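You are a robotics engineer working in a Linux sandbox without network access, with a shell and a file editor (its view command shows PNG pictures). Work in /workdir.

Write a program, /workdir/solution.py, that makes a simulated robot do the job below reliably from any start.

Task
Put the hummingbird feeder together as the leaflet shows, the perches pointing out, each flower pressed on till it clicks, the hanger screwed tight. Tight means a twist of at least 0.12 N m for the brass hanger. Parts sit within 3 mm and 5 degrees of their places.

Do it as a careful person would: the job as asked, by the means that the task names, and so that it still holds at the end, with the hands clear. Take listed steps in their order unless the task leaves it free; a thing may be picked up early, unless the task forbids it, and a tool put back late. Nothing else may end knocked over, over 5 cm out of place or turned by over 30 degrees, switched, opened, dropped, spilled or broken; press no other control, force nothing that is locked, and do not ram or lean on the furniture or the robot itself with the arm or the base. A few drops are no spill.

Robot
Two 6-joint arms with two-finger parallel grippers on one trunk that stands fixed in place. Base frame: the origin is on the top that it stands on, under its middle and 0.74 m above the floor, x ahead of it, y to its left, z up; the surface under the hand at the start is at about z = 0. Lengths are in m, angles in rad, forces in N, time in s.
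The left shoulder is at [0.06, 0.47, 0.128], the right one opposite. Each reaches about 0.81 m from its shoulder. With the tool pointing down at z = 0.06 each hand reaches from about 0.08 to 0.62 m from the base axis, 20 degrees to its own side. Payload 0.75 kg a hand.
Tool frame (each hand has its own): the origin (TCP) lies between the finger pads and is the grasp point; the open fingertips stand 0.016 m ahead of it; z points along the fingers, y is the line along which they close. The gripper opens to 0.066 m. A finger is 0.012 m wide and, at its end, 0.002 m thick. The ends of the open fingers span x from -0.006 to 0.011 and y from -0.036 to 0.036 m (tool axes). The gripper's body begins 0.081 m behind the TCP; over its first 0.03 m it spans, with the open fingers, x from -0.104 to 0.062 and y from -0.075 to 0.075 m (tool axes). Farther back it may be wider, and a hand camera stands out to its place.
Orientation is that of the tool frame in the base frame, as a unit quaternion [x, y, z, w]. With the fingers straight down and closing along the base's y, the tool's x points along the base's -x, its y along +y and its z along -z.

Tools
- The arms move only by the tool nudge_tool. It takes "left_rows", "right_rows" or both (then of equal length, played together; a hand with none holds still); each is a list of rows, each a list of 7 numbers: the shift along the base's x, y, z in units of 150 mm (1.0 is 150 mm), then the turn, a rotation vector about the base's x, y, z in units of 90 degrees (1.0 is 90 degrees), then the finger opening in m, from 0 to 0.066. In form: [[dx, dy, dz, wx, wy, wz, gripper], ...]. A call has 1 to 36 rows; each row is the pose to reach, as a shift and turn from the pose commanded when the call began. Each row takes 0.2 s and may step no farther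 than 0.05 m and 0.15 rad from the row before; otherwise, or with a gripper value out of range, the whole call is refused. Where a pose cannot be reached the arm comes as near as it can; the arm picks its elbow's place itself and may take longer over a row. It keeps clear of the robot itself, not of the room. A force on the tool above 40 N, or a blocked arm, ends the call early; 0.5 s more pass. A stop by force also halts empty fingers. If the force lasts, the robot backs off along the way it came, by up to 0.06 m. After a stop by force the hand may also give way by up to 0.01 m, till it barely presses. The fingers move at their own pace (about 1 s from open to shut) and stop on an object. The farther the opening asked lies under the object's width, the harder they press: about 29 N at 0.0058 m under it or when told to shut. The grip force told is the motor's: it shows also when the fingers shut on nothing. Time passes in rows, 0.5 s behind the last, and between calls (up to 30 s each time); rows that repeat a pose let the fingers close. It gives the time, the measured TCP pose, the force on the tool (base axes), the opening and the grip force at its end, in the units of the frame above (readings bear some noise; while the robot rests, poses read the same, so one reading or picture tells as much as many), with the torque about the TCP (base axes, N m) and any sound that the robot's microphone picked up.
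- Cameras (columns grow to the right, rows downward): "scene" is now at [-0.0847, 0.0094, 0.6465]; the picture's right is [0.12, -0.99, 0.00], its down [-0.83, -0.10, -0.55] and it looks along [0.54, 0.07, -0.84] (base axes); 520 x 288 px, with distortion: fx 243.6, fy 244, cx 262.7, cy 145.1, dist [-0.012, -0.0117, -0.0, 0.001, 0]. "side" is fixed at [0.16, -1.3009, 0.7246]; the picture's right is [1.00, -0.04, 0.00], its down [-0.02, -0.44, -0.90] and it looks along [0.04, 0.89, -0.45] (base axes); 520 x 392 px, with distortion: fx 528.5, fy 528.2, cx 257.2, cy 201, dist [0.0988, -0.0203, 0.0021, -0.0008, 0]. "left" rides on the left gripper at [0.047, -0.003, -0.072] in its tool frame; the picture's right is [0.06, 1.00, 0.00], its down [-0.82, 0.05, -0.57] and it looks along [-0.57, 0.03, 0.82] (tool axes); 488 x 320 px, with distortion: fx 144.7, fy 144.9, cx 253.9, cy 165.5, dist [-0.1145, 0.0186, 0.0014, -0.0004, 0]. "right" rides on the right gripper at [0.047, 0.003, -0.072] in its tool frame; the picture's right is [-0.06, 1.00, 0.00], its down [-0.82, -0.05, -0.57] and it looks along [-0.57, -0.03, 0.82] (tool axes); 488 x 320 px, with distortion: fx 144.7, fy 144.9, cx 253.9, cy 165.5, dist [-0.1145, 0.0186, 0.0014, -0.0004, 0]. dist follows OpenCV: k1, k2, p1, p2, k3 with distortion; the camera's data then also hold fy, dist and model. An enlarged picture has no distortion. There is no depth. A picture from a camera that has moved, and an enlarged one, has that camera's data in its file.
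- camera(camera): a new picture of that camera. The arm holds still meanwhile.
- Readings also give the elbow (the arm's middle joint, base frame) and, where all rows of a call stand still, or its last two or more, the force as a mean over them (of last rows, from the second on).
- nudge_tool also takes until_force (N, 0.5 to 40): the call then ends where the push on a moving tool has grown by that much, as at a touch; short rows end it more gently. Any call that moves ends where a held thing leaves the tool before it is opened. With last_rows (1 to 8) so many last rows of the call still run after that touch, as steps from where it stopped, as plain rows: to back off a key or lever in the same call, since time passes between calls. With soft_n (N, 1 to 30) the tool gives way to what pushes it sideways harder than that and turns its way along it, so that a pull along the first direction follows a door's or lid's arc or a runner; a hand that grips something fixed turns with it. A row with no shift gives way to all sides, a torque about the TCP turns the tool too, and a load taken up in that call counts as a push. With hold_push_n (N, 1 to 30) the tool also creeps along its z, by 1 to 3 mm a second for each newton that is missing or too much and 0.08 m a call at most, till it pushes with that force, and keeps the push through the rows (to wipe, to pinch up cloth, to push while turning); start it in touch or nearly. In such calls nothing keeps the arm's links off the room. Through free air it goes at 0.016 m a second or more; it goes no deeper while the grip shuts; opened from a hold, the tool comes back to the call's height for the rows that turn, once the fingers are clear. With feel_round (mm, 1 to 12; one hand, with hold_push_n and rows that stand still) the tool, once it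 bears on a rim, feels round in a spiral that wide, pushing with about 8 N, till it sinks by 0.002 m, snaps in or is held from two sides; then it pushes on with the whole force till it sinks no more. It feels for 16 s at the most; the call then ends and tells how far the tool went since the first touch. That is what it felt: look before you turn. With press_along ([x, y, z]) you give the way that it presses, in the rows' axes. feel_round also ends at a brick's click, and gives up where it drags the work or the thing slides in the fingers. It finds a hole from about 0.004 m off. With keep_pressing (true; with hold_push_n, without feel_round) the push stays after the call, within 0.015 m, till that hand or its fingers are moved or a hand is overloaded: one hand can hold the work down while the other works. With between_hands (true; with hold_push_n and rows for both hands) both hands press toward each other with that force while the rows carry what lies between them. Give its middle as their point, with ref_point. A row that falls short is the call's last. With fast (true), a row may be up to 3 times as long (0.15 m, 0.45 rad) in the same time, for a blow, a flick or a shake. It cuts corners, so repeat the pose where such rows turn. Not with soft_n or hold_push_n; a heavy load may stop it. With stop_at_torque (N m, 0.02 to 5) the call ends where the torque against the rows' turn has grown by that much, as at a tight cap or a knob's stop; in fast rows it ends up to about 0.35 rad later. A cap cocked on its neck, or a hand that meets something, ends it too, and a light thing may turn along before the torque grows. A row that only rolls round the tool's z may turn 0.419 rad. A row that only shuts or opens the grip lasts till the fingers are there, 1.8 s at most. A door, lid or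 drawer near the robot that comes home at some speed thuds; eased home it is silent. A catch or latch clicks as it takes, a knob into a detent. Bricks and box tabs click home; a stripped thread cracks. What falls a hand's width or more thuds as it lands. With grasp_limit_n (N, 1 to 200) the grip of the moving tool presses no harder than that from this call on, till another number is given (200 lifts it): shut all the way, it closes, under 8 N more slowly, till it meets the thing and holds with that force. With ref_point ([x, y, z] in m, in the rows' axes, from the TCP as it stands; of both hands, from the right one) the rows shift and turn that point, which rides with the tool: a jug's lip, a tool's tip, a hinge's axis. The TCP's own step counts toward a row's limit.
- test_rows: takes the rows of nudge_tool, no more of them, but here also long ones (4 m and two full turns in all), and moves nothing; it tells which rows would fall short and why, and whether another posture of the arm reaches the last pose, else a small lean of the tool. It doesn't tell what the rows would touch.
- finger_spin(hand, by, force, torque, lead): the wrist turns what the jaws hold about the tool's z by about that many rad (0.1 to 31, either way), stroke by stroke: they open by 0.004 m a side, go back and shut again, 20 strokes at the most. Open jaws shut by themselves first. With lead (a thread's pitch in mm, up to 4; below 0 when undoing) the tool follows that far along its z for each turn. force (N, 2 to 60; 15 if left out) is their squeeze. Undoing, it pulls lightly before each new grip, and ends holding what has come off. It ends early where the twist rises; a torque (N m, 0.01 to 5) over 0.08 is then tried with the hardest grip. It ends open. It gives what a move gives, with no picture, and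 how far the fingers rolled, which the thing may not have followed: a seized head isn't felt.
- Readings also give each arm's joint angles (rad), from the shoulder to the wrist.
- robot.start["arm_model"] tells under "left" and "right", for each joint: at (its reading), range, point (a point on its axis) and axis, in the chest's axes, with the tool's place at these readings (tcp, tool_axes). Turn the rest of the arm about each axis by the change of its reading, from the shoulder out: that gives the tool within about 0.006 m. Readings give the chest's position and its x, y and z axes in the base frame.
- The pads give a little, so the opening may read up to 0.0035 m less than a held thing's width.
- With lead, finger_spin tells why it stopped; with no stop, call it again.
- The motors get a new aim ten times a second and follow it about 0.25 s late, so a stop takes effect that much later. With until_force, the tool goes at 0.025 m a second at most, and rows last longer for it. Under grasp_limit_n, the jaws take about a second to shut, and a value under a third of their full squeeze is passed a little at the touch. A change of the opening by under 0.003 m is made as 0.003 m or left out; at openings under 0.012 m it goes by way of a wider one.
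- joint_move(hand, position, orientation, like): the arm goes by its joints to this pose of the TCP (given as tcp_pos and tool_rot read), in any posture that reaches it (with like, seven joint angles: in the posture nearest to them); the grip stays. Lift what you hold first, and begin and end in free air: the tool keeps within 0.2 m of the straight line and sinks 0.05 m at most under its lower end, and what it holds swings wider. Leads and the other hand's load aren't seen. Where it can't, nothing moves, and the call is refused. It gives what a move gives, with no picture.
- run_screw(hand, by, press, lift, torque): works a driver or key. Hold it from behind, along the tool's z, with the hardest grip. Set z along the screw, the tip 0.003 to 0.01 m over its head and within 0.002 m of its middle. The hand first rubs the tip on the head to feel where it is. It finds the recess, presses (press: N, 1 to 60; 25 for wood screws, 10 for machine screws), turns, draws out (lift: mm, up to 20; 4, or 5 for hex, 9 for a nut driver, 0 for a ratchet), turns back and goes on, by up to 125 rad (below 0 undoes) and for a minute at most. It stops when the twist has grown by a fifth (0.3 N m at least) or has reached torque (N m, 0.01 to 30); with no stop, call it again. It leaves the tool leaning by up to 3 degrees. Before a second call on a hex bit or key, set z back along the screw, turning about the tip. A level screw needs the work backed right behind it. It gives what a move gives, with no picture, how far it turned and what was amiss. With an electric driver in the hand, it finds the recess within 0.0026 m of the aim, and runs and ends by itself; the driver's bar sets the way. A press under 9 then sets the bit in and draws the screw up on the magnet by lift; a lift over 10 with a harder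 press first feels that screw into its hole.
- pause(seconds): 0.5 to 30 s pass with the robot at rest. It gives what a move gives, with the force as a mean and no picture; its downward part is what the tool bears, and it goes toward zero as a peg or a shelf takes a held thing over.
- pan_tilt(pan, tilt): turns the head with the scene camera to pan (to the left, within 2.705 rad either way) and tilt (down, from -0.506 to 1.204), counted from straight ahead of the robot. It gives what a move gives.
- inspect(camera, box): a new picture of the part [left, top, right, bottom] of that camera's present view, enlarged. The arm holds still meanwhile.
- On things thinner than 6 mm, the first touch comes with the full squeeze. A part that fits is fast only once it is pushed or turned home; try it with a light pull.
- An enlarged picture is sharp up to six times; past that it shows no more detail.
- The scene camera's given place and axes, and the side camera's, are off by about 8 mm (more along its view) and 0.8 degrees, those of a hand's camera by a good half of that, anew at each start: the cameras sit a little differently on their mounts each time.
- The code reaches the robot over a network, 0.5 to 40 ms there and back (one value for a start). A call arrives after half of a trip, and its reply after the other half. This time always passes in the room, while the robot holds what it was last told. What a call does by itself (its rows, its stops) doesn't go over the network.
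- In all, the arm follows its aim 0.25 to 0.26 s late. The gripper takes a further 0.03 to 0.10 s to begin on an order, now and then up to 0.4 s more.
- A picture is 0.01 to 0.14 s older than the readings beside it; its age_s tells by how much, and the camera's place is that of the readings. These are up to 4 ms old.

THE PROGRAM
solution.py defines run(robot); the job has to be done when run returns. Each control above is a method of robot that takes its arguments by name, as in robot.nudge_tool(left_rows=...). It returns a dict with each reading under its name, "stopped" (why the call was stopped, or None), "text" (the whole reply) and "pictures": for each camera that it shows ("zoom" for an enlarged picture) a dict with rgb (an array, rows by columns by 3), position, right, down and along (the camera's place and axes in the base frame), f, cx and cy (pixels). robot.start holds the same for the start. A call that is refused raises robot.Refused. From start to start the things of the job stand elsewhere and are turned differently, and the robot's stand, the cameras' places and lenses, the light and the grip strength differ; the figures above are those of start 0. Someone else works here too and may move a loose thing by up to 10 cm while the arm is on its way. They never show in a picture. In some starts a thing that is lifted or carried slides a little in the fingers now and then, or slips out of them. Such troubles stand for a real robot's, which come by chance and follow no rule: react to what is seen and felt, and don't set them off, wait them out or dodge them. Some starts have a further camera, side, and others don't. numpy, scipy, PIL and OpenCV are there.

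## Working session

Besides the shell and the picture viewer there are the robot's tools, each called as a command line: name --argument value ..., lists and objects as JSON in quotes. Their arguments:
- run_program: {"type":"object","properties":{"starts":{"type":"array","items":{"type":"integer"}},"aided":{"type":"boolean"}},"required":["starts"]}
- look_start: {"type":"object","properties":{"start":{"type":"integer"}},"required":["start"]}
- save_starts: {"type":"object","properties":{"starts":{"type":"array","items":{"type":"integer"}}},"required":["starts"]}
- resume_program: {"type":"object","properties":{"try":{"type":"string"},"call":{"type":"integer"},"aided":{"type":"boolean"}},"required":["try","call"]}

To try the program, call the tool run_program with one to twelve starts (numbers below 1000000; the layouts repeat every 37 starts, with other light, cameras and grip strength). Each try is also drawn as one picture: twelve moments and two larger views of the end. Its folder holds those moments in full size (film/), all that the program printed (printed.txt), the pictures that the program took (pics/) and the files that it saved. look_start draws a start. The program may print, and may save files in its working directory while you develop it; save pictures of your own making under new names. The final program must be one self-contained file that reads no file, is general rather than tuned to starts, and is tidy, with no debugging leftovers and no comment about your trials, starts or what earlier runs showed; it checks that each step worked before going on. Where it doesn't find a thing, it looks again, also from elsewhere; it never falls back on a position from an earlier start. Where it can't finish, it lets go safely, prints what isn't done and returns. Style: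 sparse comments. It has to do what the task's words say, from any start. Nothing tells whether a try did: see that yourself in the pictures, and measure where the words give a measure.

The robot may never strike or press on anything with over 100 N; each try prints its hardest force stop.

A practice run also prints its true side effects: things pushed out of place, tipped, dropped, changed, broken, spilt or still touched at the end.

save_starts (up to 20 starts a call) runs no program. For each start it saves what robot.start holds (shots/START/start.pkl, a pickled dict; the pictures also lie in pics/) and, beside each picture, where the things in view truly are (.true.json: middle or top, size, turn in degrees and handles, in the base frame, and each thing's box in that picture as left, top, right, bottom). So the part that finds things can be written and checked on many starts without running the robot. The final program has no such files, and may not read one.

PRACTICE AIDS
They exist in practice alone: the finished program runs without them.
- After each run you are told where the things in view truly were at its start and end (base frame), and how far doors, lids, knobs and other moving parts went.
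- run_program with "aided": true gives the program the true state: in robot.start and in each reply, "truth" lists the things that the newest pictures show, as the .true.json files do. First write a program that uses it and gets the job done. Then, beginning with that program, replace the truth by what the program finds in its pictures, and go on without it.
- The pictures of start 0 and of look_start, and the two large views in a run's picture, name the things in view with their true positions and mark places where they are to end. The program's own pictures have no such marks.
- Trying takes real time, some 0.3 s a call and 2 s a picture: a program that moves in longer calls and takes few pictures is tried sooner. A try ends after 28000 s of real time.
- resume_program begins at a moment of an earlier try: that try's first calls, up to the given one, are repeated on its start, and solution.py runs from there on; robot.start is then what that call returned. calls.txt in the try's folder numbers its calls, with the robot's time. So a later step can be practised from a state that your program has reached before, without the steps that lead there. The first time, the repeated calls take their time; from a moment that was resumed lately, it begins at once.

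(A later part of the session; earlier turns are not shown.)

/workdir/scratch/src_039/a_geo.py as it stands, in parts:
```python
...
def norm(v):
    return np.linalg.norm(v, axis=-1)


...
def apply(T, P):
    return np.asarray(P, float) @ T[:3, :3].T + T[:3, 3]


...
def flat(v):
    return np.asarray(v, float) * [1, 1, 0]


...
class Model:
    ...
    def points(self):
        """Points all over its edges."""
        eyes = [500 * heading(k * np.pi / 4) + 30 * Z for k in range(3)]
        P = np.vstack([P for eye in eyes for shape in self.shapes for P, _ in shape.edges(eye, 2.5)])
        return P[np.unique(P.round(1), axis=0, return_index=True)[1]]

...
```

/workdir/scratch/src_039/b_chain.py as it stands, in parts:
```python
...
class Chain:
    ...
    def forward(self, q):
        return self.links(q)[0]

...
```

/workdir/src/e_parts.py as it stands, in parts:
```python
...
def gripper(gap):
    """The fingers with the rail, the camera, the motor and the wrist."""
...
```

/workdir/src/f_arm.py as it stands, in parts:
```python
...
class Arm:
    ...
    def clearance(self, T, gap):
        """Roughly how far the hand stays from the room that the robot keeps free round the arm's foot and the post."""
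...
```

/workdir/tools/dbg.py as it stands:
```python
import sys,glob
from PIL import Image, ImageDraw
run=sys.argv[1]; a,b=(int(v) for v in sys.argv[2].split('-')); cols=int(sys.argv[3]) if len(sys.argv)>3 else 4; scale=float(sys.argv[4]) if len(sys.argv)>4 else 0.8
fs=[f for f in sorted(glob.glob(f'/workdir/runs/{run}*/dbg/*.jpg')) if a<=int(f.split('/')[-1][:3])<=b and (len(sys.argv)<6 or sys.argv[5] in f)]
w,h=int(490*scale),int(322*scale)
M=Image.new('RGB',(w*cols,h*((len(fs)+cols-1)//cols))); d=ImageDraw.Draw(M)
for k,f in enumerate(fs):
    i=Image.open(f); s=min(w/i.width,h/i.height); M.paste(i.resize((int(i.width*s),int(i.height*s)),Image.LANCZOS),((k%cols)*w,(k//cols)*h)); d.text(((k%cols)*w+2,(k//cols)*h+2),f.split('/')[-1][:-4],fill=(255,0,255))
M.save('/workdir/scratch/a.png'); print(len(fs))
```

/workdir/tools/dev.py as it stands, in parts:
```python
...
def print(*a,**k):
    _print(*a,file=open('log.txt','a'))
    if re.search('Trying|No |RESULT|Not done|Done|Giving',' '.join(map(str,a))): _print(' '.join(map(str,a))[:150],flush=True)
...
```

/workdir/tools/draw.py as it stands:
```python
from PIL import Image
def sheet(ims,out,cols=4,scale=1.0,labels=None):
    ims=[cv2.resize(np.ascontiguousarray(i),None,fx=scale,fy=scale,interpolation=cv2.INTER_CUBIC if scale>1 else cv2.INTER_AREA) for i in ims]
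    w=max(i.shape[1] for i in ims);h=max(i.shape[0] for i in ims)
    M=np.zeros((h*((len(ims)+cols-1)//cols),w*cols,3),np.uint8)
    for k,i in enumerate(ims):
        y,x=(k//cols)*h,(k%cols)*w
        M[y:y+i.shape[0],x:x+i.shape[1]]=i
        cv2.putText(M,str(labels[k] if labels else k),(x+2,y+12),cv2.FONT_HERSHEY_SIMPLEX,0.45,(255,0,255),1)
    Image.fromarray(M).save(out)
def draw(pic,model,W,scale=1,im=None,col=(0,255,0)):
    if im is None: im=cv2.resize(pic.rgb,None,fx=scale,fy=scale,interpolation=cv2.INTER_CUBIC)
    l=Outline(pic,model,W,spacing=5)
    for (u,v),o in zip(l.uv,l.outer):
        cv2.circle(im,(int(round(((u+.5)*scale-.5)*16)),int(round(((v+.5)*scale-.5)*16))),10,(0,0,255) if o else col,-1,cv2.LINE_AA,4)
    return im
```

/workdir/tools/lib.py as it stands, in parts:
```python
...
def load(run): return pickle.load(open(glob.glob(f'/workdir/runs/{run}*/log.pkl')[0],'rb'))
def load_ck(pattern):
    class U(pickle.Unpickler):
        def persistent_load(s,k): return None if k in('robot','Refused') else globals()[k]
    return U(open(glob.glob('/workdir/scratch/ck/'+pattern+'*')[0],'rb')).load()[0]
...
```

```bash
cd /workdir && cat runs/040_start37/log.txt | cut -c1-260 | head -150
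```

```text
[  11     9]   feeder #1 score 1.00/0.71 share 1.00 [205.8  57.9   3. ] tilt 0@142 yaw 4
[  11     9] survey #2
[  31    37] calibrated left [-0.2  0.1  0.4 -0.8  0.1  1.8] [202.5  67.4   0. ] tilt 0@0 yaw 4 misfits [1.2 1.6 1.4 1.5 0.7 0.9 2.1] mount [ 0.5  2.5 -4.7  0.1  0.5  0.1]
[  38    43]   feeder #10 score 1.00/0.70 share 1.00 [205.8  57.9   3. ] tilt 0@140 yaw 4
[  38    43] survey #11
[  38    43] site [205.8  57.9   3. ] tilt 0@140 yaw 4 -> [180.  30.   0.] tilt 0@0 yaw -41
[  40    48]   feeder #12 score 1.00/0.74 share 1.00 [ 0.7 -0.2 -0.3  0.   0.2  0. ]
[  40    48]   grasp left <lambda> width 16 pitch 0 tilt 0 side 107 skew [0. 0. 0.] tests 0
[  42    50]   feeder #13 score 0.97/0.75 share 0.86 [-0.2  0.1  0.2 -0.1 -0.  -0.1]
[  49    58]   picked gap 15.100000000000001 force 32.9
[  57    67]   set down [179.7  29.3  -0.2] tilt 0@86 yaw -41
[  63    71]   feeder #14 score 0.99/0.71 share 1.00 [183.5  20.6   3.2] tilt 0@136 yaw 50
[  63    71] survey #15
[  84    99] calibrated right [ 1.   0.7 -0.2 -4.3 -1.   3.6] [186.3  26.1   0. ] tilt 0@0 yaw 50 misfits [1.6 1.4 2.  1.5 1.6 3.  1.8] mount [ -4.4   2.  -14.3   0.2  -0.5   0.3]
[  91   103]   feeder #23 score 0.99/0.73 share 1.00 [183.4  20.7   3.2] tilt 0@134 yaw 50
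[  91   103] survey #24
[  97   110] identify hanger #25 #26 score 0.92/0.78 share 1.00 [302.8 331.6  23.8] tilt 96@165 yaw -103
[ 100   112]   grasp left lying width 24 pitch 60 tilt 36 side 165 skew [0. 0. 0.] tests 6
[ 103   115]   follow hanger #27 score 0.97/0.91 share 1.00 [ 0.7 -0.2  0.6  0.2 -0.2  1.2]
[ 110   123]   picked gap 23.5 force 32.9
[ 111   123]   held #28 score 0.98/0.95 share 1.00 hold moved [-0.1 -0.  -0.6] [0.4 0.1 0.9]
[ 121   135]   set down [317.6 421.9  12.5] tilt 100@139 yaw -128
[ 123   140] CHECKPOINT prepared call 123 t 139.8
[ 128   140]   feeder #29 score 0.99/0.72 share 1.00 [183.4  20.6   3.3] tilt 0@129 yaw 49
[ 128   140] survey #30
[ 134   148] identify perch #31 #32 score 0.97/0.88 share 1.00 [184.9 285.5   8.8] tilt 1@-104 yaw -79 TRUE [187. 271.  18.] [0.01, 0.026] 0
[ 136   150]   grasp left lay width 14.7 pitch 0 tilt 1 side 101 skew [0. 0. 0.] tests 11
[ 139   152]   follow perch #33 score 0.98/0.90 share 0.83 [ 0.3 -0.6  0.6 -0.5  0.1 -0.3]
[ 145   158]   picked gap 14.0 force 32.9
[ 146   158]   vantage [-19.1  16.2  45. ] tilt 0 side -40 at [121.4  81.3  27.5]
[ 149   163]   held #34 score 0.93/0.82 share 0.66 hold moved [ 0.2  0.1 -0.1] [-0.1 -1.5 -0.4]
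[ 150   163]   feeder #35 score 1.00/0.76 share 0.44 [-2.4  7.2  0.6 -0.1  0.3 -0.3]
[ 160   176]    >> nudge_tool the left tool went since the first touch: [0.0018, -0.0015, -0.0125]
[ 160   176]    >> nudge_tool stopped in row 4 (left hand): it sank and bears again, or is held from two sides; the commanded pose is now the measured one
[ 161   176]   lower [-0.5  1.2 17.2] [-2.5 -0.7 17.2] [ 0.1 -0.6 18. ] [ 0.3  2.6 15.8] [ 0.5  0.6 17.7] ![-0.5 -0.7 13.5]F8 ![-0.6 -0.5 13.3]F14 FELT[ 1.1 -1.5  0.7] gap 14.0
[ 162   177]   seat ![ 1.1 -2.4  0.4]F8
[ 169   183]   feeder #36 score 0.98/0.80 share 0.45 [-0.3 -3.4 -0.2 -0.   0.   0.5]
[ 169   183]   follow perch #37 score 0.95/0.93 share 0.94 [ 0.3  0.4  0.   0.2  2.7 -0.5]
[ 169   183]   confirm perch True real 195
[ 175   193] identify perch #38 #39 score 0.96/0.89 share 1.00 [268.6 228.9   9.4] tilt 1@-141 yaw 90 TRUE [268. 240.  18.] [0.01, 0.026] 0
[ 175   193]   grasp left lay width 14.7 pitch 0 tilt 1 side -90 skew [0. 0. 0.] tests 17
[ 177   200]   follow perch #40 score 0.99/0.90 share 0.83 [-0.2  2.1  0.3  0.3  0.9 -0.3]
[ 184   207]   picked gap 14.0 force 32.6
[ 184   207]   vantage [16.1 19.1 45. ] tilt 0 side 230 at [236.8  92.   28.5]
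[ 186   209]   held #41 score 0.95/0.80 share 0.55 hold moved [-0.6  0.1  1.2] [ 0.  -0.8 -0.2]
[ 187   209]   feeder #42 score 0.98/0.73 share 0.40 [ 1.5  1.4  0.1  0.1  0.2 -0.1]
[ 195   217]   lower [ 1.   0.8 18.4] [ 0.2  0.9 17.6] [-0.3  1.3 16.3] [-0.4  0.6 17.3] [-0.  -0.6 17.5] ![ 0.4  0.  11.4]F2 ![-0.3  0.4  9.1]F2
[ 198   219]   seat ![ 0.4 -0.3  6.9]F0 ![0.6 0.1 1.2]F2 ![0.5 0.1 0. ]F11
[ 203   224]   feeder #43 score 0.94/0.76 share 0.49 [-0.  -0.4 -0.1  0.2 -0.  -0.2]
[ 203   224]   follow perch #44 score 0.93/0.93 share 0.94 [ 0.6  0.4 -0.1  0.8  1.7  0.4]
[ 203   224]   confirm perch True real 241
[ 209   233] identify perch #45 #46 score 0.97/0.85 share 1.00 [155.2 377.6   2.4] tilt 15@94 yaw -85 TRUE [157. 365.  13.] [0.0, 0.026] 15
[ 216   235]   grasp left lay width 5.8 pitch 12 tilt 14 side 115 skew [ 13.   0. -20.] tests 25
[ 219   239]   follow perch #47 score 0.99/0.85 share 0.94 [-0.1 -0.5  0.5 -0.2  1.9  0.3]
[ 223   244]    >> nudge_tool stopped in row 2 (left hand): the force on the tool passed its limit at 40 N (the readings are from after the stop); the commanded pose is now the measured one
[ 224   245]    SHORT stopped in row 2 (le wanted [ 58.7 -31.  268.9  25.8  92.1 -75.3] q [ 57.6 -33.8 267.2  24.6  95.1 -73.7] slack 399
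Trying again: the left arm was stopped: stopped in row 2 (left hand): the force on the tool passed its limit at 40 N (the readings are from after the stop); the commanded pose is now the measured one
[ 234   251]   feeder #48 score 0.98/0.74 share 1.00 [185.8  17.5   3.2] tilt 0@137 yaw 50
[ 234   251] survey #49
[ 240   260] identify perch #50 #51 score 0.97/0.81 share 1.00 [156.3 377.2   2.2] tilt 15@98 yaw -82 TRUE [158. 365.  13.] [0.0, 0.026] 15
[ 248   262]   grasp left lay width 5.8 pitch 12 tilt 14 side 118 skew [ 13.   0. -20.] tests 36
[ 251   266]   follow perch #52 score 0.97/0.91 share 0.91 [-0.2 -0.7 -0.1  0.5  0.2  0.2]
Trying again: the fingers do not get round the perch
[ 264   275]   feeder #53 score 0.98/0.74 share 1.00 [185.9  17.5   3. ] tilt 0@135 yaw 50
[ 264   275] survey #54
[ 270   284] identify perch #55 #56 score 0.97/0.91 share 1.00 [210.2 360.5   8.4] tilt 1@-84 yaw 8 TRUE [224. 360.  18.] [0.01, 0.026] 0
[ 272   286]   grasp left lay width 14.7 pitch 0 tilt 1 side 188 skew [0. 0. 0.] tests 41
[ 274   288]   follow perch #57 score 0.93/0.92 share 0.84 [-0.9  0.6  1.2 -0.4  0.2 -0.3]
[ 279   293]   picked gap 14.0 force 33.0
[ 279   293]   vantage [ 19.  -16.3  45. ] tilt 1 side 139 at [246.  -26.3  28. ]
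[ 281   297]   held #58 score 0.85/0.88 share 0.59 hold moved [0.3 0.  0.3] [-0.1 -1.1 -0.7]
[ 282   297]   feeder #59 score 0.98/0.78 share 0.37 [ 0.8 -2.   0.3  0.2 -0.3 -0.1]
[ 291   306]   lower [ 1.2  0.9 16.6] [ 1.1  0.9 16.6] [-0.5  0.8 16.9] [ 0.2 -1.3 17.9] [-0.3  0.7 15.9] ![-0.1  0.3 11.6]F1 ![ 0.7 -0.2 12.8]F1 ![ 0.  -0.8  9.1]F2
[ 294   309]   seat ![-0.3  0.6  9.2]F-0 ![ 1.  -2.8  7.6]F0 ![ 1.  -0.5  0.4]F2
[ 299   314]   feeder #60 score 0.94/0.72 share 0.42 [ 0.1 -2.1 -0.5  0.   0.3  0.2]
[ 299   314]   follow perch #61 score 0.95/0.98 share 0.94 [ 0.6 -0.6  0.1  0.1  1.6 -0.3]
[ 299   314]   confirm perch True real 347
[ 302   321] no guess perch [ 451.7 -312.8] #62
[ 302   321] no guess perch [ 442.7 -216.8] #63
[ 304   327] no guess perch [ 348.2 -221.3] #64
[ 306   334] identify perch #65 #66 NONE
[ 308   337] no guess perch [ 444.2 -215.3] #67
[ 308   337] no guess perch [ 417.2 -305.3] #68
[ 310   343] no guess perch [ 355.7 -318.8] #69
[ 310   343] no guess perch [ 340.7 -234.8] #70
[ 315   358] identify perch #71 #72 NONE
[ 321   366] identify perch #73 #74 score 0.97/0.82 share 1.00 [156.9 377.5   2. ] tilt 15@100 yaw -78 TRUE [160. 366.  13.] [0.0, 0.026] 15
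[ 329   368]   grasp left lay width 5.8 pitch 12 tilt 14 side 121 skew [ 13.   0. -20.] tests 50
[ 332   373]   follow perch #75 score 0.99/0.92 share 0.92 [-0.5  0.3  1.   0.6  0.8  0.1]
Trying again: the fingers did not get the perch
[ 350   386]   feeder #76 score 0.96/0.74 share 1.00 [187.3  15.9   3. ] tilt 0@103 yaw 50
[ 350   386] survey #77
[ 356   397] identify perch #78 #79 score 0.95/0.93 share 1.00 [158.2 378.1   4.5] tilt 20@171 yaw -78 TRUE [159. 364.  13.] [-0.005, 0.031] 21
[ 359   400]   grasp left lay width 5.8 pitch 12 tilt 7 side 106 skew [13.  0.  0.] tests 56
[ 362   404]   follow perch #80 score 0.98/0.92 share 0.90 [ 0.4 -0.4 -0.1 -0.  -0.  -0.4]
[ 368   410]   picked gap 4.8999999999999995 force 32.9
[ 369   410]   vantage [ 0.  0. 45.] tilt 12 side 49 at [114.3 -57.4  25.3]
[ 372   415]   held #81 score 1.00/0.97 share 0.39 hold moved [-0.7 -0.  -2.3] [0.6 2.5 0.2]
[ 373   415]   feeder #82 score 0.89/0.67 share 0.41 [-2.1 -1.5 -0.  -0.6 -0.5 -0.2]
[ 382   423]   lower [ 2.  -1.1 21.9] [-0.4 -1.4 20.4] [-1.7 -0.6 18.7] [-0.4  1.5 16. ] [ 0.3  1.2 17.4] ![-0.1  0.1 10.7]F1 ![ 0.1 -0.2  9.9]F-0
[ 387   428]   seat ![-0.1 -0.1  7.7]F1 ![-0.3  0.2  4.3]F6 ![-0.3 -0.1  3.7]F10 ![-0.3 -0.3  3.5]F13 ![-0.2 -0.2  3. ]F21
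[ 394   434]   feeder #83 score 0.96/0.74 share 0.40 [ 0.6 -0.5 -0.3 -0.1  0.1  0.3]
[ 394   434]   follow perch #84 score 0.96/0.99 share 0.94 [ 0.4 -0.1  0.4  0.1  1.7  0. ]
[ 394   434]   confirm perch True real 489
[ 397   442] CHECKPOINT perch call 397 t 441.5
[ 402   442]   feeder #85 score 0.96/0.76 share 1.00 [187.8  15.7   3.2] tilt 0@107 yaw 50
[ 402   442] survey #86
[ 406   447] identify gasket #87 #88 score 0.90/0.99 share 1.00 [396.6 263.6   8.7] tilt 0@-72 yaw -1 TRUE [397. 260.  15.] [0.01, 0.021] 0
[ 406   447]   grasp left lay width 7.3 pitch 0 tilt 0 side 153 skew [0. 0. 0.] tests 61
[ 408   451]   follow gasket #89 score 0.17/0.37 share 0.78 [-11.3  -7.3  -3.8   1.    5.9   0.2]
Trying again: the gasket is not where it was
[ 417   457]   feeder #90 score 0.97/0.75 share 1.00 [187.6  15.7   3.4] tilt 0@99 yaw 50
[ 417   457] survey #91
[ 421   464] identify gasket #92 #93 score 0.89/0.99 share 1.00 [366.8 256.7   8.7] tilt 0@-70 yaw 1 TRUE [367. 254.  15.] [0.01, 0.021] 0
[ 421   464]   grasp left lay width 7.3 pitch 0 tilt 0 side 140 skew [0. 0. 0.] tests 61
[ 423   467]   follow gasket #94 score 0.89/0.95 share 0.73 [-0.7  0.4 -0.4 -0.4  0.1  0.2]
[ 428   472]   picked gap 6.2 force 32.8
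[ 428   472]   vantage [ 0.  0. 86.] tilt 0 side 174 at [195.6  89.8  40.4]
[ 430   476]   held #95 score 0.96/0.99 share 0.67 hold moved [-0.  -0.2  0.7] [ 0.  -0.1 -0. ]
[ 431   476]   feeder #96 score 0.93/0.71 share 0.53 [0.5 2.2 0.1 0.  0.2 0.1]
[ 441   486]   lower [-0.1 -0.6 18. ] [-0.2  0.8 13.1] [ 0.9  0.1 13.7] [ 0.8  0.7 13.7] [ 1.1 -0.7 13.8] ![ 0.3 -0.2  8.1]F2 ![-0.5 -0.7  4.7]F8
[ 444   490]   seat ![-0.6  2.2  4. ]F-1 ![-0.1  2.3  1.7]F2 ![0.3 2.2 1.6]F3
[ 449   496]   feeder #97 score 0.91/0.61 share 0.57 [ 1.5  0.6 -1.2  0.5  0.2 -0.1]
[ 449   496]   follow gasket #98 score 0.99/0.81 share 0.96 [0.9 0.2 2.6 0.4 0.3 0. ]
[ 449   496]   confirm gasket True real 559
[ 451   501] CHECKPOINT gasket call 451 t 500.7
[ 456   501]   feeder #99 score 0.82/0.63 share 1.00 [188.   17.4   2.1] tilt 0@77 yaw 50
[ 456   501] survey #100
[ 460   508] identify cover #101 #102 score 0.97/0.86 share 1.00 [ 399.  -267.4    7.5] tilt 1@13 yaw 50 TRUE [ 394. -262.   27.] [0.01, 0.044] 0
[ 462   511]   feeder #103 score 0.82/0.50 share 0.78 [-0.2 -7.4 -0.   0.  -0.4  0.3]
[ 462   511]   follow gasket #104 score 1.00/0.72 share 0.95 [ 1.4  0.1  2.8  0.4  1.6 -0.1]
[ 462   511]   grasp right lay width 32 pitch 0 tilt 1 side 208 skew [0. 0. 0.] tests 61
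[ 464   515]   follow cover #105 score 1.00/0.91 share 0.80 [ 0.3 -0.2 -0.4 -0.  -0.1 -0. ]
[ 471   523]   picked gap 30.8 force 33.1
[ 473   526]   held #106 score 0.98/0.70 share 0.69 hold moved [ 0.8 -0.   0.5] [-0.  -0.1 -0.1]
[ 481   534]   lower [ 1.2 -0.2 60.9] [ 0.7 -0.8 62.5] [ 0.3 -1.5 62.7] [ 0.7 -0.1 64.8] [ 0.2  0.9 63. ] ![-1.   0.1 58. ]F2 ![-0.9  0.1 54.3]F2
[ 488   540]   lower [-1.4  1.3 29.2] [-0.5  0.8 27.8] [ 0.9 -1.4 26.9] [ 1.2 -1.  28.1] [-0.1  0.7 26.8] ![-1.   0.4 23.3]F4 ![ 0.1 -1.1 17.7]F0
[ 492   544]   seat ![-0.1  0.4 14.8]F1 ![-0.2  0.1  7. ]F2 ![0.3 0.2 2.8]F2 ![0.4 0.2 0.5]F4
[ 497   549]   feeder #107 score 0.92/0.67 share 0.61 [-0.6 -0.2 -0.2  0.1  0.1 -0. ]
[ 497   549]   follow cover #108 score 0.96/0.82 share 1.00 [ 0.6 -0.2  0.9  0.5 -0.4 -1.2]
[ 497   549]   confirm cover True real 621
[ 499   554] CHECKPOINT cover call 499 t 554.3
[ 504   554]   feeder #109 score 0.97/0.78 share 1.00 [187.8  17.    2.7] tilt 0@51 yaw 50
[ 504   554] survey #110
[ 508   560] identify bee guard #111 #112 score 0.99/0.86 share 1.00 [ 288.6 -301.3    9.5] tilt 1@-154 yaw -5 TRUE [ 283. -297.   23.] [0.01, 0.035] 0
[ 508   560]   grasp right lay width 14.9 pitch 0 tilt 1 side 206 skew [0. 0. 0.] tests 61
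[ 510   564]   follow bee guard #113 score 0.92/0.93 share 1.00 [-0.3  0.3  0.2 -0.2  1.1  2.5]
[ 515   569]   picked gap 13.5 force 32.7
[ 515   569]   vantage [ 0.  0. 45.] tilt 0 side 154 at [227.3  -8.6  58.4]
[ 517   572]   held #114 score 0.99/0.65 share 0.50 hold moved [ 0.4  0.  -0.1] [-0.6 -0.4  0. ]
```

```bash
cd /workdir && cat runs/040_start37/log.txt | cut -c1-240 | sed -n '150,400p' | grep -vE "feeder #|survey|vantage|held #|lower|seat " | sed -n 20,110p; python3 tools/dbg.py 040_start37 45-58 4 0.8
```

```text
[ 628   694]   confirm bee guard True real 805
[ 630   700] CHECKPOINT bee guard call 630 t 699.8
[ 644   709]   grasp right lay width 35.4 pitch 36 tilt 42 side 200 skew [0. 0. 0.] tests 65
[ 654   720]   picked gap 31.6 force 33.4
[ 666   740]    >> nudge_tool the right tool went since the first touch: [0.0005, -0.0028, -0.0158]
[ 666   740]    >> nudge_tool heard: snap
[ 666   740]    >> nudge_tool stopped in row 4 (right hand): it sank and bears again, or is held from two sides; the commanded pose is now the measured one
[ 677   754]   grasp right lay width 35.4 pitch 0 tilt 0 side 154 skew [0. 0. 0.] tests 66
[ 686   766]   picked gap 31.6 force 33.4
[ 708   787]    >> nudge_tool heard: snap
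[ 729   804]   grasp right lay width 35.4 pitch 48 tilt 48 side 256 skew [0. 0. 0.] tests 82
[ 759   827]   grasp right lay width 35.4 pitch 36 tilt 47 side 261 skew [0. 0. 0.] tests 92
[ 763   832]    >> nudge_tool right hand out of reach, approached as far as the arm can: row 3 (row 3: the arm would meet the robot's body; short by 0.007 m and 0.0 rad)
[ 764   832]    SHORT it fell short wanted [ -21.1   -4.2  267.5   80.5  118.8 -202.3] q [ -24.6   -6.2  264.1   77.7  122.9 -200. ] slack 383
Trying again: the right arm was stopped: it fell short
[ 783   855]   grasp right lay width 35.4 pitch 0 tilt 0 side -42 skew [0. 0. 0.] tests 94
[ 791   866]   picked gap 31.3 force 33.1
[ 800   880]    >> nudge_tool the right tool went since the first touch: [-0.0009, -0.0024, -0.0159]
[ 800   880]    >> nudge_tool heard: snap
[ 800   880]    >> nudge_tool stopped in row 4 (right hand): it sank and bears again, or is held from two sides; the commanded pose is now the measured one
[ 819   896]   grasp right lay width 35.4 pitch 48 tilt 48 side 256 skew [0. 0. 0.] tests 101
[ 827   904]   GAP 53.699999999999996 55.1
[ 846   919]   grasp right lay width 35.4 pitch 48 tilt 48 side 256 skew [0. 0. 0.] tests 109
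[ 873   946]   grasp right lay width 35.4 pitch 48 tilt 48 side 246 skew [0. 0. 0.] tests 113
[ 882   954]    >> nudge_tool stopped in row 2 (right hand): the force on the tool passed its limit at 42 N (the readings are from after the stop); the commanded pose is now the measured one
[ 883   955]    SHORT stopped in row 2 (ri wanted [  -6.8    3.5  264.    77.1  118.4 -162.7] q [ -10.4    0.8  261.9   74.6  121.5 -162.2] slack 385
Trying again: the right arm was stopped: stopped in row 2 (right hand): the force on the tool passed its limit at 42 N (the readings are from after the stop); the commanded pose is now the measured one
[ 885   957]   GAP 54.5 56.199999999999996
[ 900   971]   grasp right lay width 35.4 pitch 48 tilt 48 side 246 skew [0. 0. 0.] tests 117
[ 909   980]    >> nudge_tool stopped in row 2 (right hand): the force on the tool passed its limit at 44 N (the readings are from after the stop); the commanded pose is now the measured one
[ 910   981]    SHORT stopped in row 2 (ri wanted [  -7.2    3.8  263.9   77.1  118.6 -163.2] q [ -10.9    1.1  261.8   74.3  121.9 -162. ] slack 385
Trying again: the right arm was stopped: stopped in row 2 (right hand): the force on the tool passed its limit at 44 N (the readings are from after the stop); the commanded pose is now the measured one
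[ 912   983]   GAP 54.800000000000004 56.4
[ 927   997]   grasp right lay width 35.4 pitch 48 tilt 48 side 246 skew [0. 0. 0.] tests 121
[ 950  1019]   grasp right lay width 35.4 pitch 48 tilt 48 side 246 skew [0. 0. 0.] tests 125
[ 957  1026]    >> nudge_tool stopped in row 3 (right hand): the force on the tool passed its limit at 42 N (the readings are from after the stop); the commanded pose is now the measured one
[ 958  1026]    SHORT stopped in row 3 (ri wanted [  -7.5    3.7  263.6   76.9  119.  -163.1] q [ -10.6    1.3  261.6   74.1  122.1 -161.5] slack 380
Trying again: the right arm was stopped: stopped in row 3 (right hand): the force on the tool passed its limit at 42 N (the readings are from after the stop); the commanded pose is now the measured one
[ 960  1028]   GAP 54.300000000000004 56.4
[ 975  1043]   grasp right lay width 35.4 pitch 48 tilt 48 side 246 skew [0. 0. 0.] tests 129
[ 982  1051]    >> nudge_tool stopped in row 3 (right hand): the force on the tool passed its limit at 42 N (the readings are from after the stop); the commanded pose is now the measured one
[ 983  1052]    SHORT stopped in row 3 (ri wanted [  -7.3    3.5  263.7   76.9  118.9 -163.1] q [ -10.7    1.5  261.8   74.4  121.9 -162.6] slack 380
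Trying again: the right arm was stopped: stopped in row 3 (right hand): the force on the tool passed its limit at 42 N (the readings are from after the stop); the commanded pose is now the measured one
14
```

View /workdir/scratch/a.png

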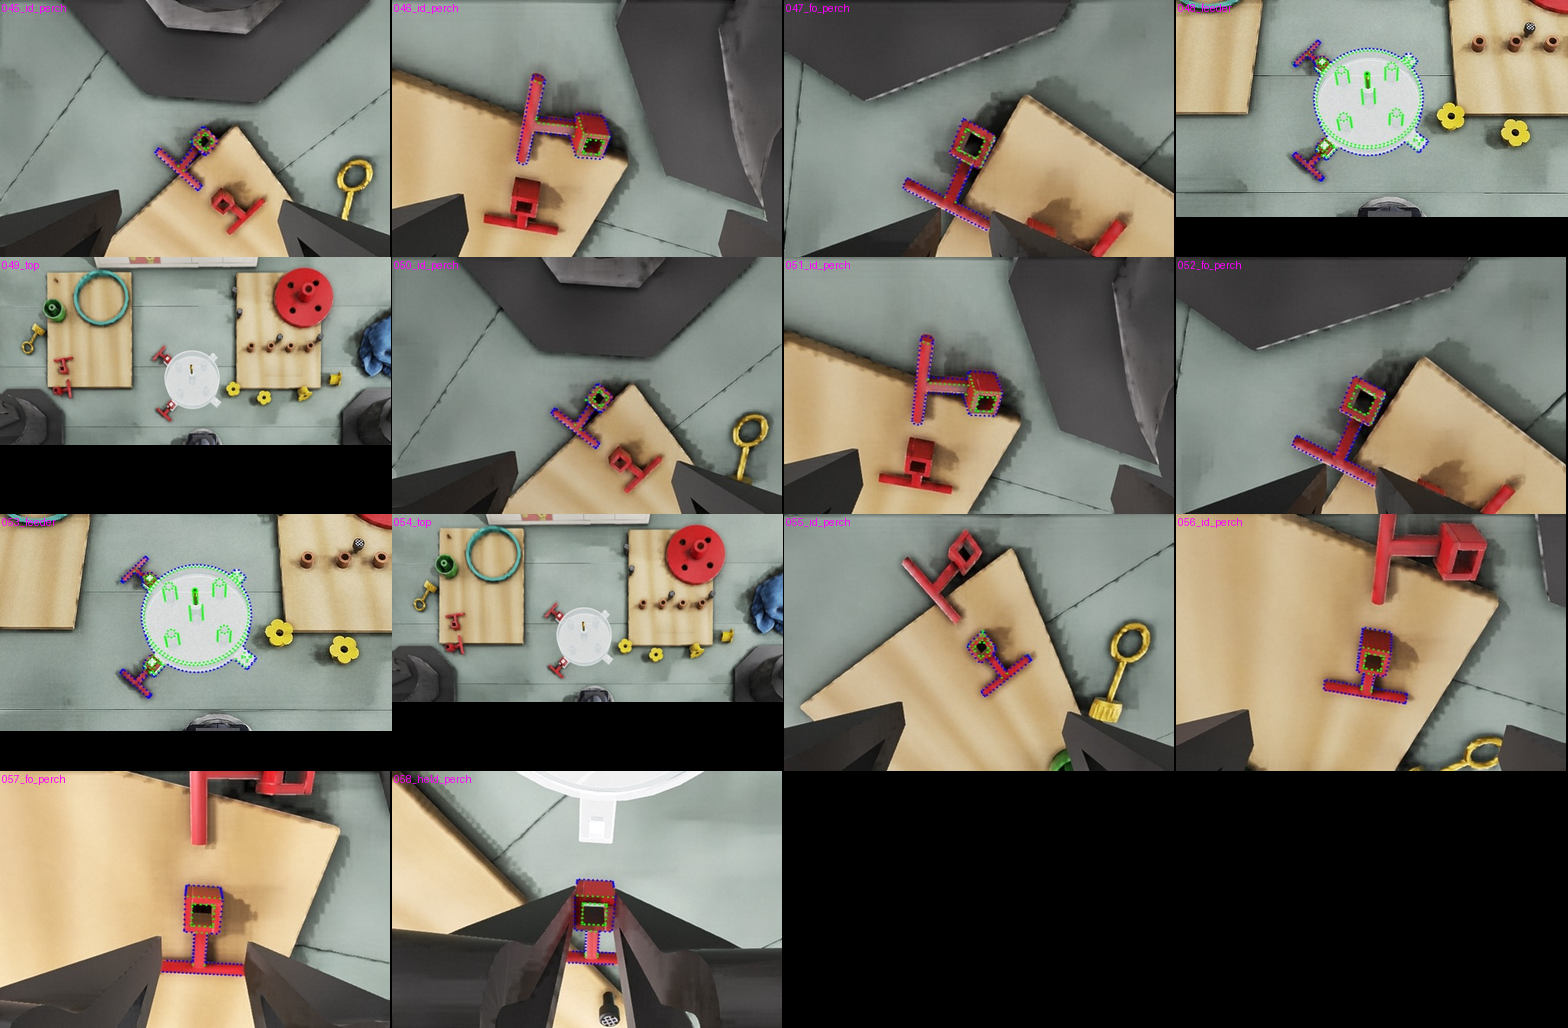

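```bash
cd /workdir && sed -n '/\[ 80[0-9] /,/\[ 91[0-9] /p' runs/040_start37/log.txt | cut -c1-200; ls runs/040_start37 runs/040_start37/film
```

```text
[ 800   880]    >> nudge_tool the right tool went since the first touch: [-0.0009, -0.0024, -0.0159]
[ 800   880]    >> nudge_tool heard: snap
[ 800   880]    >> nudge_tool stopped in row 4 (right hand): it sank and bears again, or is held from two sides; the commanded pose is now the measured one
[ 801   880]   lower [-0.7  0.  22.9] [-0.1  0.1 21.5] ![-0.2  0.3 18.1]F9 ![-0.4  0.3 17.9]F7 FELT[-1.4 -2.   1.9] gap 31.3
[ 802   881]   seat ![-1.4 -1.5  1.9]F3
[ 807   886]   feeder #174 score 0.86/0.69 share 0.60 [-0.1 -0.1 -0.3 -0.1  0.1  0. ]
[ 807   886]   follow flower #175 score 0.98/0.89 share 1.00 [-0.9  0.8  2.9  4.1  2.4 -0. ]
[ 807   886]   confirm flower True real 1210
[ 813   894] identify flower #176 #177 score 0.99/0.46 share 1.00 [ 188.9 -336.4   12.1] tilt 77@-91 yaw -19 TRUE [ 184. -343.   14.] [-0.011, 0.039] 77
[ 819   896]   grasp right lay width 35.4 pitch 48 tilt 48 side 256 skew [0. 0. 0.] tests 101
[ 822   899]   follow flower #178 score 0.93/0.59 share 1.00 [ 1.6  0.3 -0.3  0.5  0.2  0.4]
Trying again: the fingers do not get round the flower
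[ 827   904]   GAP 53.699999999999996 55.1
[ 834   909]   feeder #179 score 0.96/0.86 share 1.00 [188.5  18.1   2.9] tilt 0@51 yaw 50
[ 834   909] survey #180
[ 840   917] identify flower #181 #182 score 0.98/0.49 share 1.00 [ 189.3 -336.1   12. ] tilt 77@-91 yaw -164 TRUE [ 184. -343.   14.] [-0.011, 0.039] 77
[ 846   919]   grasp right lay width 35.4 pitch 48 tilt 48 side 256 skew [0. 0. 0.] tests 109
[ 849   922]   follow flower #183 score 0.93/0.57 share 1.00 [ 0.5  0.9  0.2 -0.   0.4  0.3]
Trying again: the fingers did not get the flower
[ 865   936]   feeder #184 score 0.97/0.86 share 1.00 [188.6  18.1   2.8] tilt 0@56 yaw 50
[ 865   936] survey #185
[ 871   943] identify flower #186 #187 score 0.97/0.50 share 1.00 [ 181.1 -333.1   12.2] tilt 76@-100 yaw -103 TRUE [ 175. -340.   14.] [-0.01, 0.037] 76
[ 873   946]   grasp right lay width 35.4 pitch 48 tilt 48 side 246 skew [0. 0. 0.] tests 113
[ 876   948]   follow flower #188 score 0.73/0.57 share 1.00 [ 1.5  1.   0.2  0.4 -0.1  0.3]
[ 882   954]    >> nudge_tool stopped in row 2 (right hand): the force on the tool passed its limit at 42 N (the readings are from after the stop); the commanded pose is now the measured one
[ 883   955]    SHORT stopped in row 2 (ri wanted [  -6.8    3.5  264.    77.1  118.4 -162.7] q [ -10.4    0.8  261.9   74.6  121.5 -162.2] slack 385
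Trying again: the right arm was stopped: stopped in row 2 (right hand): the force on the tool passed its limit at 42 N (the readings are from after the stop); the commanded pose is now the measured on
[ 885   957]   GAP 54.5 56.199999999999996
[ 892   962]   feeder #189 score 0.97/0.86 share 1.00 [188.6  18.1   2.8] tilt 0@53 yaw 50
[ 892   962] survey #190
[ 898   970] identify flower #191 #192 score 0.97/0.48 share 1.00 [ 181.3 -333.4   12.6] tilt 76@-100 yaw -103 TRUE [ 175. -340.   14.] [-0.01, 0.037] 76
[ 900   971]   grasp right lay width 35.4 pitch 48 tilt 48 side 246 skew [0. 0. 0.] tests 117
[ 903   974]   follow flower #193 score 0.79/0.58 share 1.00 [ 1.7  0.7 -0.1  0.2  0.2  0.1]
[ 909   980]    >> nudge_tool stopped in row 2 (right hand): the force on the tool passed its limit at 44 N (the readings are from after the stop); the commanded pose is now the measured one
[ 910   981]    SHORT stopped in row 2 (ri wanted [  -7.2    3.8  263.9   77.1  118.6 -163.2] q [ -10.9    1.1  261.8   74.3  121.9 -162. ] slack 385
runs/040_start37:
calls.txt
dbg
film
film.png
log.txt
pics
printed.txt
solution.py

runs/040_start37/film:
00_0s.png
01_33s.png
02_71s.png
03_123s.png
04_176s.png
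05_248s.png
06_350s.png
07_489s.png
08_639s.png
09_791s.png
10_926s.png
11_1052s.png
```

```bash
cd /workdir && python3 tools/dbg.py 040_start37 185-193 3 1.0; cat tools/lib.py
```

```text
9
import glob,pickle,sys
for _f in sorted(glob.glob('/workdir/src/[a-y]_*.py')):
    exec(compile(open(_f).read(),_f,'exec'))
np.set_printoptions(precision=2,suppress=True,linewidth=200)
exec(open('/workdir/tools/draw.py').read())
def load(run): return pickle.load(open(glob.glob(f'/workdir/runs/{run}*/log.pkl')[0],'rb'))
def load_ck(pattern):
    class U(pickle.Unpickler):
        def persistent_load(s,k): return None if k in('robot','Refused') else globals()[k]
    return U(open(glob.glob('/workdir/scratch/ck/'+pattern+'*')[0],'rb')).load()[0]
class _U(pickle.Unpickler):
    def persistent_load(s,k): return None if k in('robot','Refused') else globals()[k]
def ld(run,n):
    things=_U(open(glob.glob(f'/workdir/runs/{run}*/dbg/{n:03d}_*.pkl')[0],'rb')).load()
    for p in things:
        if isinstance(p,Picture): p.smooth=cv2.GaussianBlur(p.rgb.astype(np.float32),(0,0),0.7)
    return things
```

View /workdir/scratch/a.png

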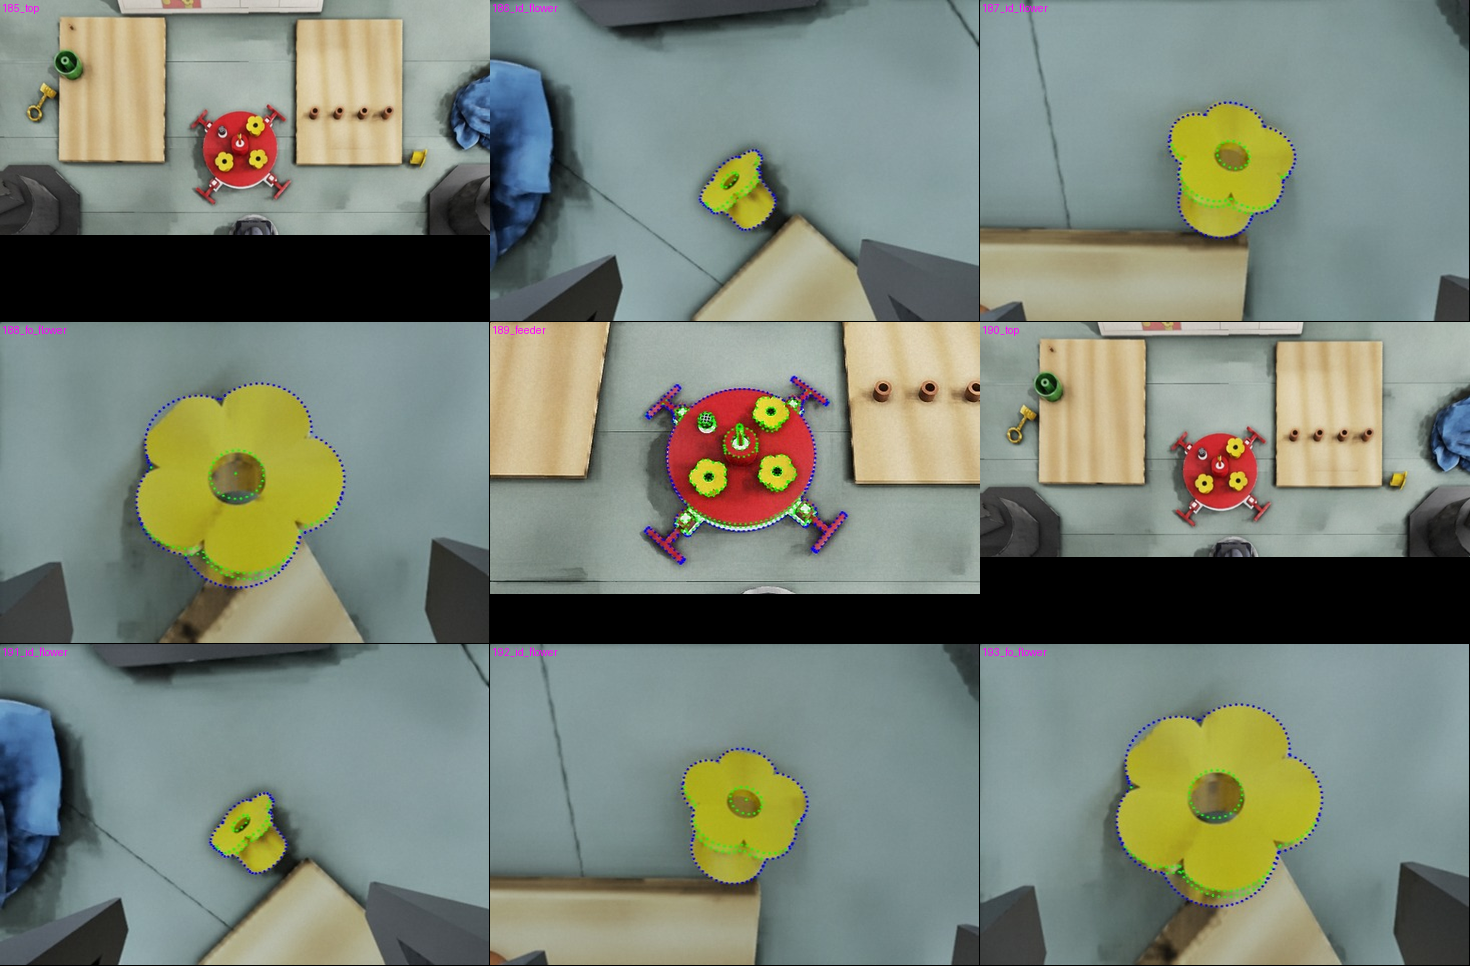

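View /workdir/runs/040_start37/film/11_1052s.png

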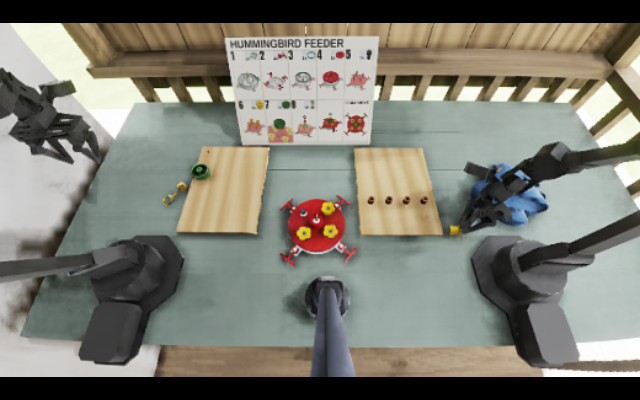

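```bash
cd /workdir && ls scratch/ck | wc -l; grep CHECK runs/040_start37/log.txt; ls scratch/ck | grep -E "^(699|554|500)"; cat > scratch/t1.py <<'E'
exec(open('/workdir/tools/lib.py').read())
job=load_ck('699.8')
def parts(self,T,gap):
    balls = np.array([(0, side * y, z, r) for side in (-1, 1)
                      for y, z, r in ((gap / 2 + 5, -20, 26), (gap / 2 + 2, -67, 46), (57, -91, 37))]
                     + [(57, 0, -90, 25), (-90, 0, -118, 32), (0, 0, -155, 35), (0, 0, -210, 35)])
    P = apply(T, balls[:, :3])
    for foot, top, radius in ((self.shoulder, 30, 109), (self.shoulder, 124, 46)):
        print((np.hypot(norm(flat(P) - foot), np.maximum(P[:, 2] - top, 0)) - radius - balls[:, 3]))
    C=apply(T,gripper(gap).points())
    r=norm(flat(C)-self.shoulder)
    for lo,hi in ((0,15),(15,25),(25,35),(35,50),(50,75),(75,100),(100,125),(125,170)):
        m=(C[:,2]>=lo)&(C[:,2]<hi)
        if m.any(): k=r[m].argmin(); print('  z',lo,hi,'r',r[m].min().round(),C[m][k],gripper(gap).points()[m][k])
for a,g,qs in ((job.arms[1],47,[[-6.8,3.5,264,77.1,118.4,-162.7],[-10.4,.8,261.9,74.6,121.5,-162.2]]),(job.arms[0],18,[[58.7,-31,268.9,25.8,92.1,-75.3],[57.6,-33.8,267.2,24.6,95.1,-73.7]])):
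    for q in qs:
        T=a.chain.forward(np.array(q)/100+a.offsets); print(a.hand,T[:3,3],T[:3,2],a.clearance(T,g),a.clearance(a.chain.forward(np.array(q)/100),g)); parts(a,T,g)
    print(a.chain.low,a.chain.high,a.chain.points)
E
python3 scratch/t1.py
```

```text
199
[ 123   140] CHECKPOINT prepared call 123 t 139.8
[ 397   442] CHECKPOINT perch call 397 t 441.5
[ 451   501] CHECKPOINT gasket call 451 t 500.7
[ 499   554] CHECKPOINT cover call 499 t 554.3
[ 630   700] CHECKPOINT bee guard call 630 t 699.8
500.7_0.273_0.5621_0.2037.pkl
554.3_0.274_0.5632_0.2055.pkl
699.8_0.2741_0.5633_0.2053.pkl
right [ 180.65 -358.29   23.02] [-0.43  0.61 -0.66] -3.8297456295404118 -0.05626771501252392
[ 38.94  23.95  55.6   21.61   8.52  23.79  -3.83 127.22  66.88 105.34]
[101.94  85.84 118.11  82.43  61.91  59.05  53.82 172.23 106.74 133.65]
  z 0 15 r 160.0 [ 198.28 -390.27   14.12] [ 15.07 -27.12 -21.22]
  z 15 25 r 160.0 [ 199.22 -392.25   15.49] [ 15.56 -27.38 -23.74]
  z 25 35 r 149.0 [ 156.41 -356.15   34.6 ] [10.19 24.62  3.97]
  z 35 50 r 123.0 [ 180.42 -445.31   48.25] [ 57.    -7.76 -70.  ]
  z 50 75 r 103.0 [ 160.95 -448.53   74.04] [ 64.2  22.  -80.8]
  z 75 100 r 104.0 [ 161.78 -450.24   75.55] [ 64.52  22.   -83.2 ]
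  z 100 125 r 116.0 [ 172.55 -440.9   100.62] [ 44.    35.   -98.75]
  z 125 170 r 116.0 [ 155.3  -403.4   126.15] [ 20.    75.   -85.38]
right [ 188.67 -365.16   30.05] [-0.41  0.62 -0.67] 3.6358660529575957 7.091941137518688
[ 42.31  29.17  61.88  23.62  13.14  28.88   3.64 132.56  74.7  113.99]
[105.31  90.06 123.65  83.17  64.12  60.62  59.48 174.53 111.51 140.  ]
  z 0 15 r 164.0 [ 201.75 -387.35   14.57] [ 12.63 -25.88  -8.63]
  z 15 25 r 163.0 [ 207.12 -399.26   22.85] [ 15.56 -27.38 -23.74]
  z 25 35 r 153.0 [ 161.97 -355.51   34.24] [ 8.24 23.62 14.04]
  z 35 50 r 133.0 [ 192.41 -454.53   49.82] [ 57.   -15.53 -70.  ]
  z 50 75 r 111.0 [ 168.08 -443.81   74.43] [ 57.    20.71 -70.  ]
  z 75 100 r 108.0 [ 167.16 -455.34   80.46] [ 64.2  22.  -80.8]
  z 100 125 r 118.0 [ 156.56 -403.    123.36] [ 20.    73.75 -73.  ]
  z 125 170 r 117.0 [ 157.41 -405.18  126.98] [ 20.    75.   -77.12]
[-3.05 -1.82  0.03 -3.05 -1.83 -3.05] [3.05 1.22 3.11 3.05 2.2  3.05] [[  59.9 -470.1   80. ]
 [  59.9 -470.1  128. ]
 [  87.9 -448.3  431.8]
 [ 245.8 -325.8  441. ]
 [ 324.7 -264.6  445.6]
 [ 322.9 -265.6  340.9]]
left [156.29 360.05  19.65] [-0.23 -0.08 -0.97] -1.6787585505594507 1.3571182027175155
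[  9.99   5.13  23.8   17.97  10.86  50.26  -1.68 122.82  71.99 115.11]
[ 72.45  57.53  59.87  80.87  65.52 102.54  35.6  165.54  89.82 118.1 ]
  z 0 15 r 133.0 [138.77 362.22  13.66] [  9.08 -13.07   9.7 ]
  z 15 25 r 132.0 [136.51 362.82  23.39] [ 10.82 -17.18   0.75]
  z 25 35 r 130.0 [134.25 363.42  33.12] [ 12.55 -21.29  -8.21]
  z 35 50 r 127.0 [130.87 364.31  47.72] [ 15.15 -27.46 -21.64]
  z 50 75 r 127.0 [130.3  364.46  50.15] [ 15.58 -28.49 -23.88]
  z 75 100 r 91.0 [129.37 410.85  97.91] [ 59.4 -22.  -73.6]
  z 100 125 r 88.0 [129.05 415.78 105.01] [ 64.2 -22.  -80.8]
  z 125 170 r 97.0 [137.12 410.83 125.84] [  56.89  -22.   -102.48]
left [161.16 359.99  27.45] [-0.22 -0.08 -0.97] 4.915049122008753 7.898252660150234
[ 13.78  10.49  29.53  21.74  16.16  55.76   4.92 128.24  78.68 122.09]
[ 75.41  60.12  61.92  84.14  68.28 105.21  38.1  168.05  93.83 123.27]
  z 0 15 r 138.0 [145.85 361.86  14.98] [ 8.   -9.75 15.3 ]
  z 15 25 r 136.0 [143.1  362.07  23.63] [  9.52 -14.1    7.46]
  z 25 35 r 134.0 [140.7  362.66  33.33] [ 11.25 -18.21  -1.49]
  z 35 50 r 131.0 [137.1  363.54  47.87] [ 13.85 -24.38 -14.92]
  z 50 75 r 130.0 [134.7  364.13  57.57] [ 15.58 -28.49 -23.88]
  z 75 100 r 99.0 [140.7  411.94  99.55] [ 57.   -12.94 -70.  ]
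  z 100 125 r 90.0 [132.02 415.55 112.29] [ 64.2 -22.  -80.8]
  z 125 170 r 96.0 [137.07 412.73 126.26] [ 59.75 -22.   -95.25]
[-3.05 -1.82  0.03 -3.05 -1.83 -3.05] [3.05 1.22 3.11 3.05 2.2  3.05] [[ 59.9 469.9  80. ]
 [ 59.9 469.9 128. ]
 [180.  300.  352.3]
 [292.9 140.2 393.4]
 [349.4  60.3 414. ]
 [347.8  62.2 309.2]]
```

```bash
cd /workdir && python3 - <<'E'
import json,glob,collections
c=collections.defaultdict(list)
for f in sorted(glob.glob('shots/*/pics/*scene*.true.json')):
    T=json.load(open(f)); T=T['things'] if isinstance(T,dict) else T
    for t in T:
        n=t['name']
        if not any(k in n for k in('perch','flower','guard','gasket','cover','moat','nectar')): c[n].append((f.split('/')[1],t.get('centre'),t.get('size'),t.get('foot_top_z')))
for n,v in c.items():
    print(n,len(v))
    for x in v[:20]: print('   ',x)
E
cat runs/040_start37/printed.txt | tail -20 | cut -c1-300
```

```text
Trying again: the left arm was stopped: stopped in row 2 (left hand): the force on the tool passed its limit at 40 N (the readings are from after the 
Trying again: the fingers do not get round the perch
Trying again: the fingers did not get the perch
Trying again: the gasket is not where it was
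Trying again: the fingers do not get round the flower
Trying again: the right arm was stopped: it fell short
Trying again: the fingers do not get round the flower
Trying again: the fingers did not get the flower
Trying again: the right arm was stopped: stopped in row 2 (right hand): the force on the tool passed its limit at 42 N (the readings are from after th
Trying again: the right arm was stopped: stopped in row 2 (right hand): the force on the tool passed its limit at 44 N (the readings are from after th
Trying again: the fingers do not get round the flower
Trying again: the right arm was stopped: stopped in row 3 (right hand): the force on the tool passed its limit at 42 N (the readings are from after th
Trying again: the right arm was stopped: stopped in row 3 (right hand): the force on the tool passed its limit at 42 N (the readings are from after th
too many troubles
```

```bash
cd /workdir && ls shots/0 shots/0/pics | head -20; python3 - <<'E'
import json,glob,collections
c=collections.defaultdict(list)
for f in sorted(glob.glob('shots/*/**/*.true.json',recursive=True)):
    T=json.load(open(f)); T=T['things'] if isinstance(T,dict) else T
    for t in T:
        n=t['name']
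        if not any(k in n for k in('perch','flower','guard','gasket','cover','moat','nectar')): c[n].append((f.split('/')[1],f.split('/')[-1][4:9],t.get('centre'),t.get('size'),t.get('foot_top_z')))
for n,v in c.items():
    print(n,len(v))
    for x in v[:6]: print('   ',x)
E
```

```text
shots/0:
pics
start.pkl

shots/0/pics:
000_left.json
000_left.png
000_left.true.json
000_right.json
000_right.png
000_right.true.json
000_scene.json
000_scene.png
000_scene.true.json
000_side.json
000_side.png
000_side.true.json
```

```bash
cd /workdir && python3 - <<'E'
import json,glob,collections
c=collections.Counter()
for f in sorted(glob.glob('shots/*/**/*.true.json',recursive=True)):
    T=json.load(open(f)); T=T['things'] if isinstance(T,dict) else T
    for t in T: c[t['name']]+=1
print(c)
from PIL import Image
ims=[Image.open(f'shots/{k}/pics/000_side.png').crop((60,120,460,392)) for k in range(20) if glob.glob(f'shots/{k}/pics/000_side.png')]
print(len(ims))
M=Image.new('RGB',(400*4,272*3))
for k,i in enumerate(ims[:12]): M.paste(i,((k%4)*400,(k//4)*272))
M.save('scratch/a.png')
E
```

```text
Counter({'feeder perch': 320, 'bee guard': 320, 'feeder flower': 320, 'nectar basin': 80, 'basin gasket': 80, 'feeder cover': 80, 'ant moat': 80})
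20
```

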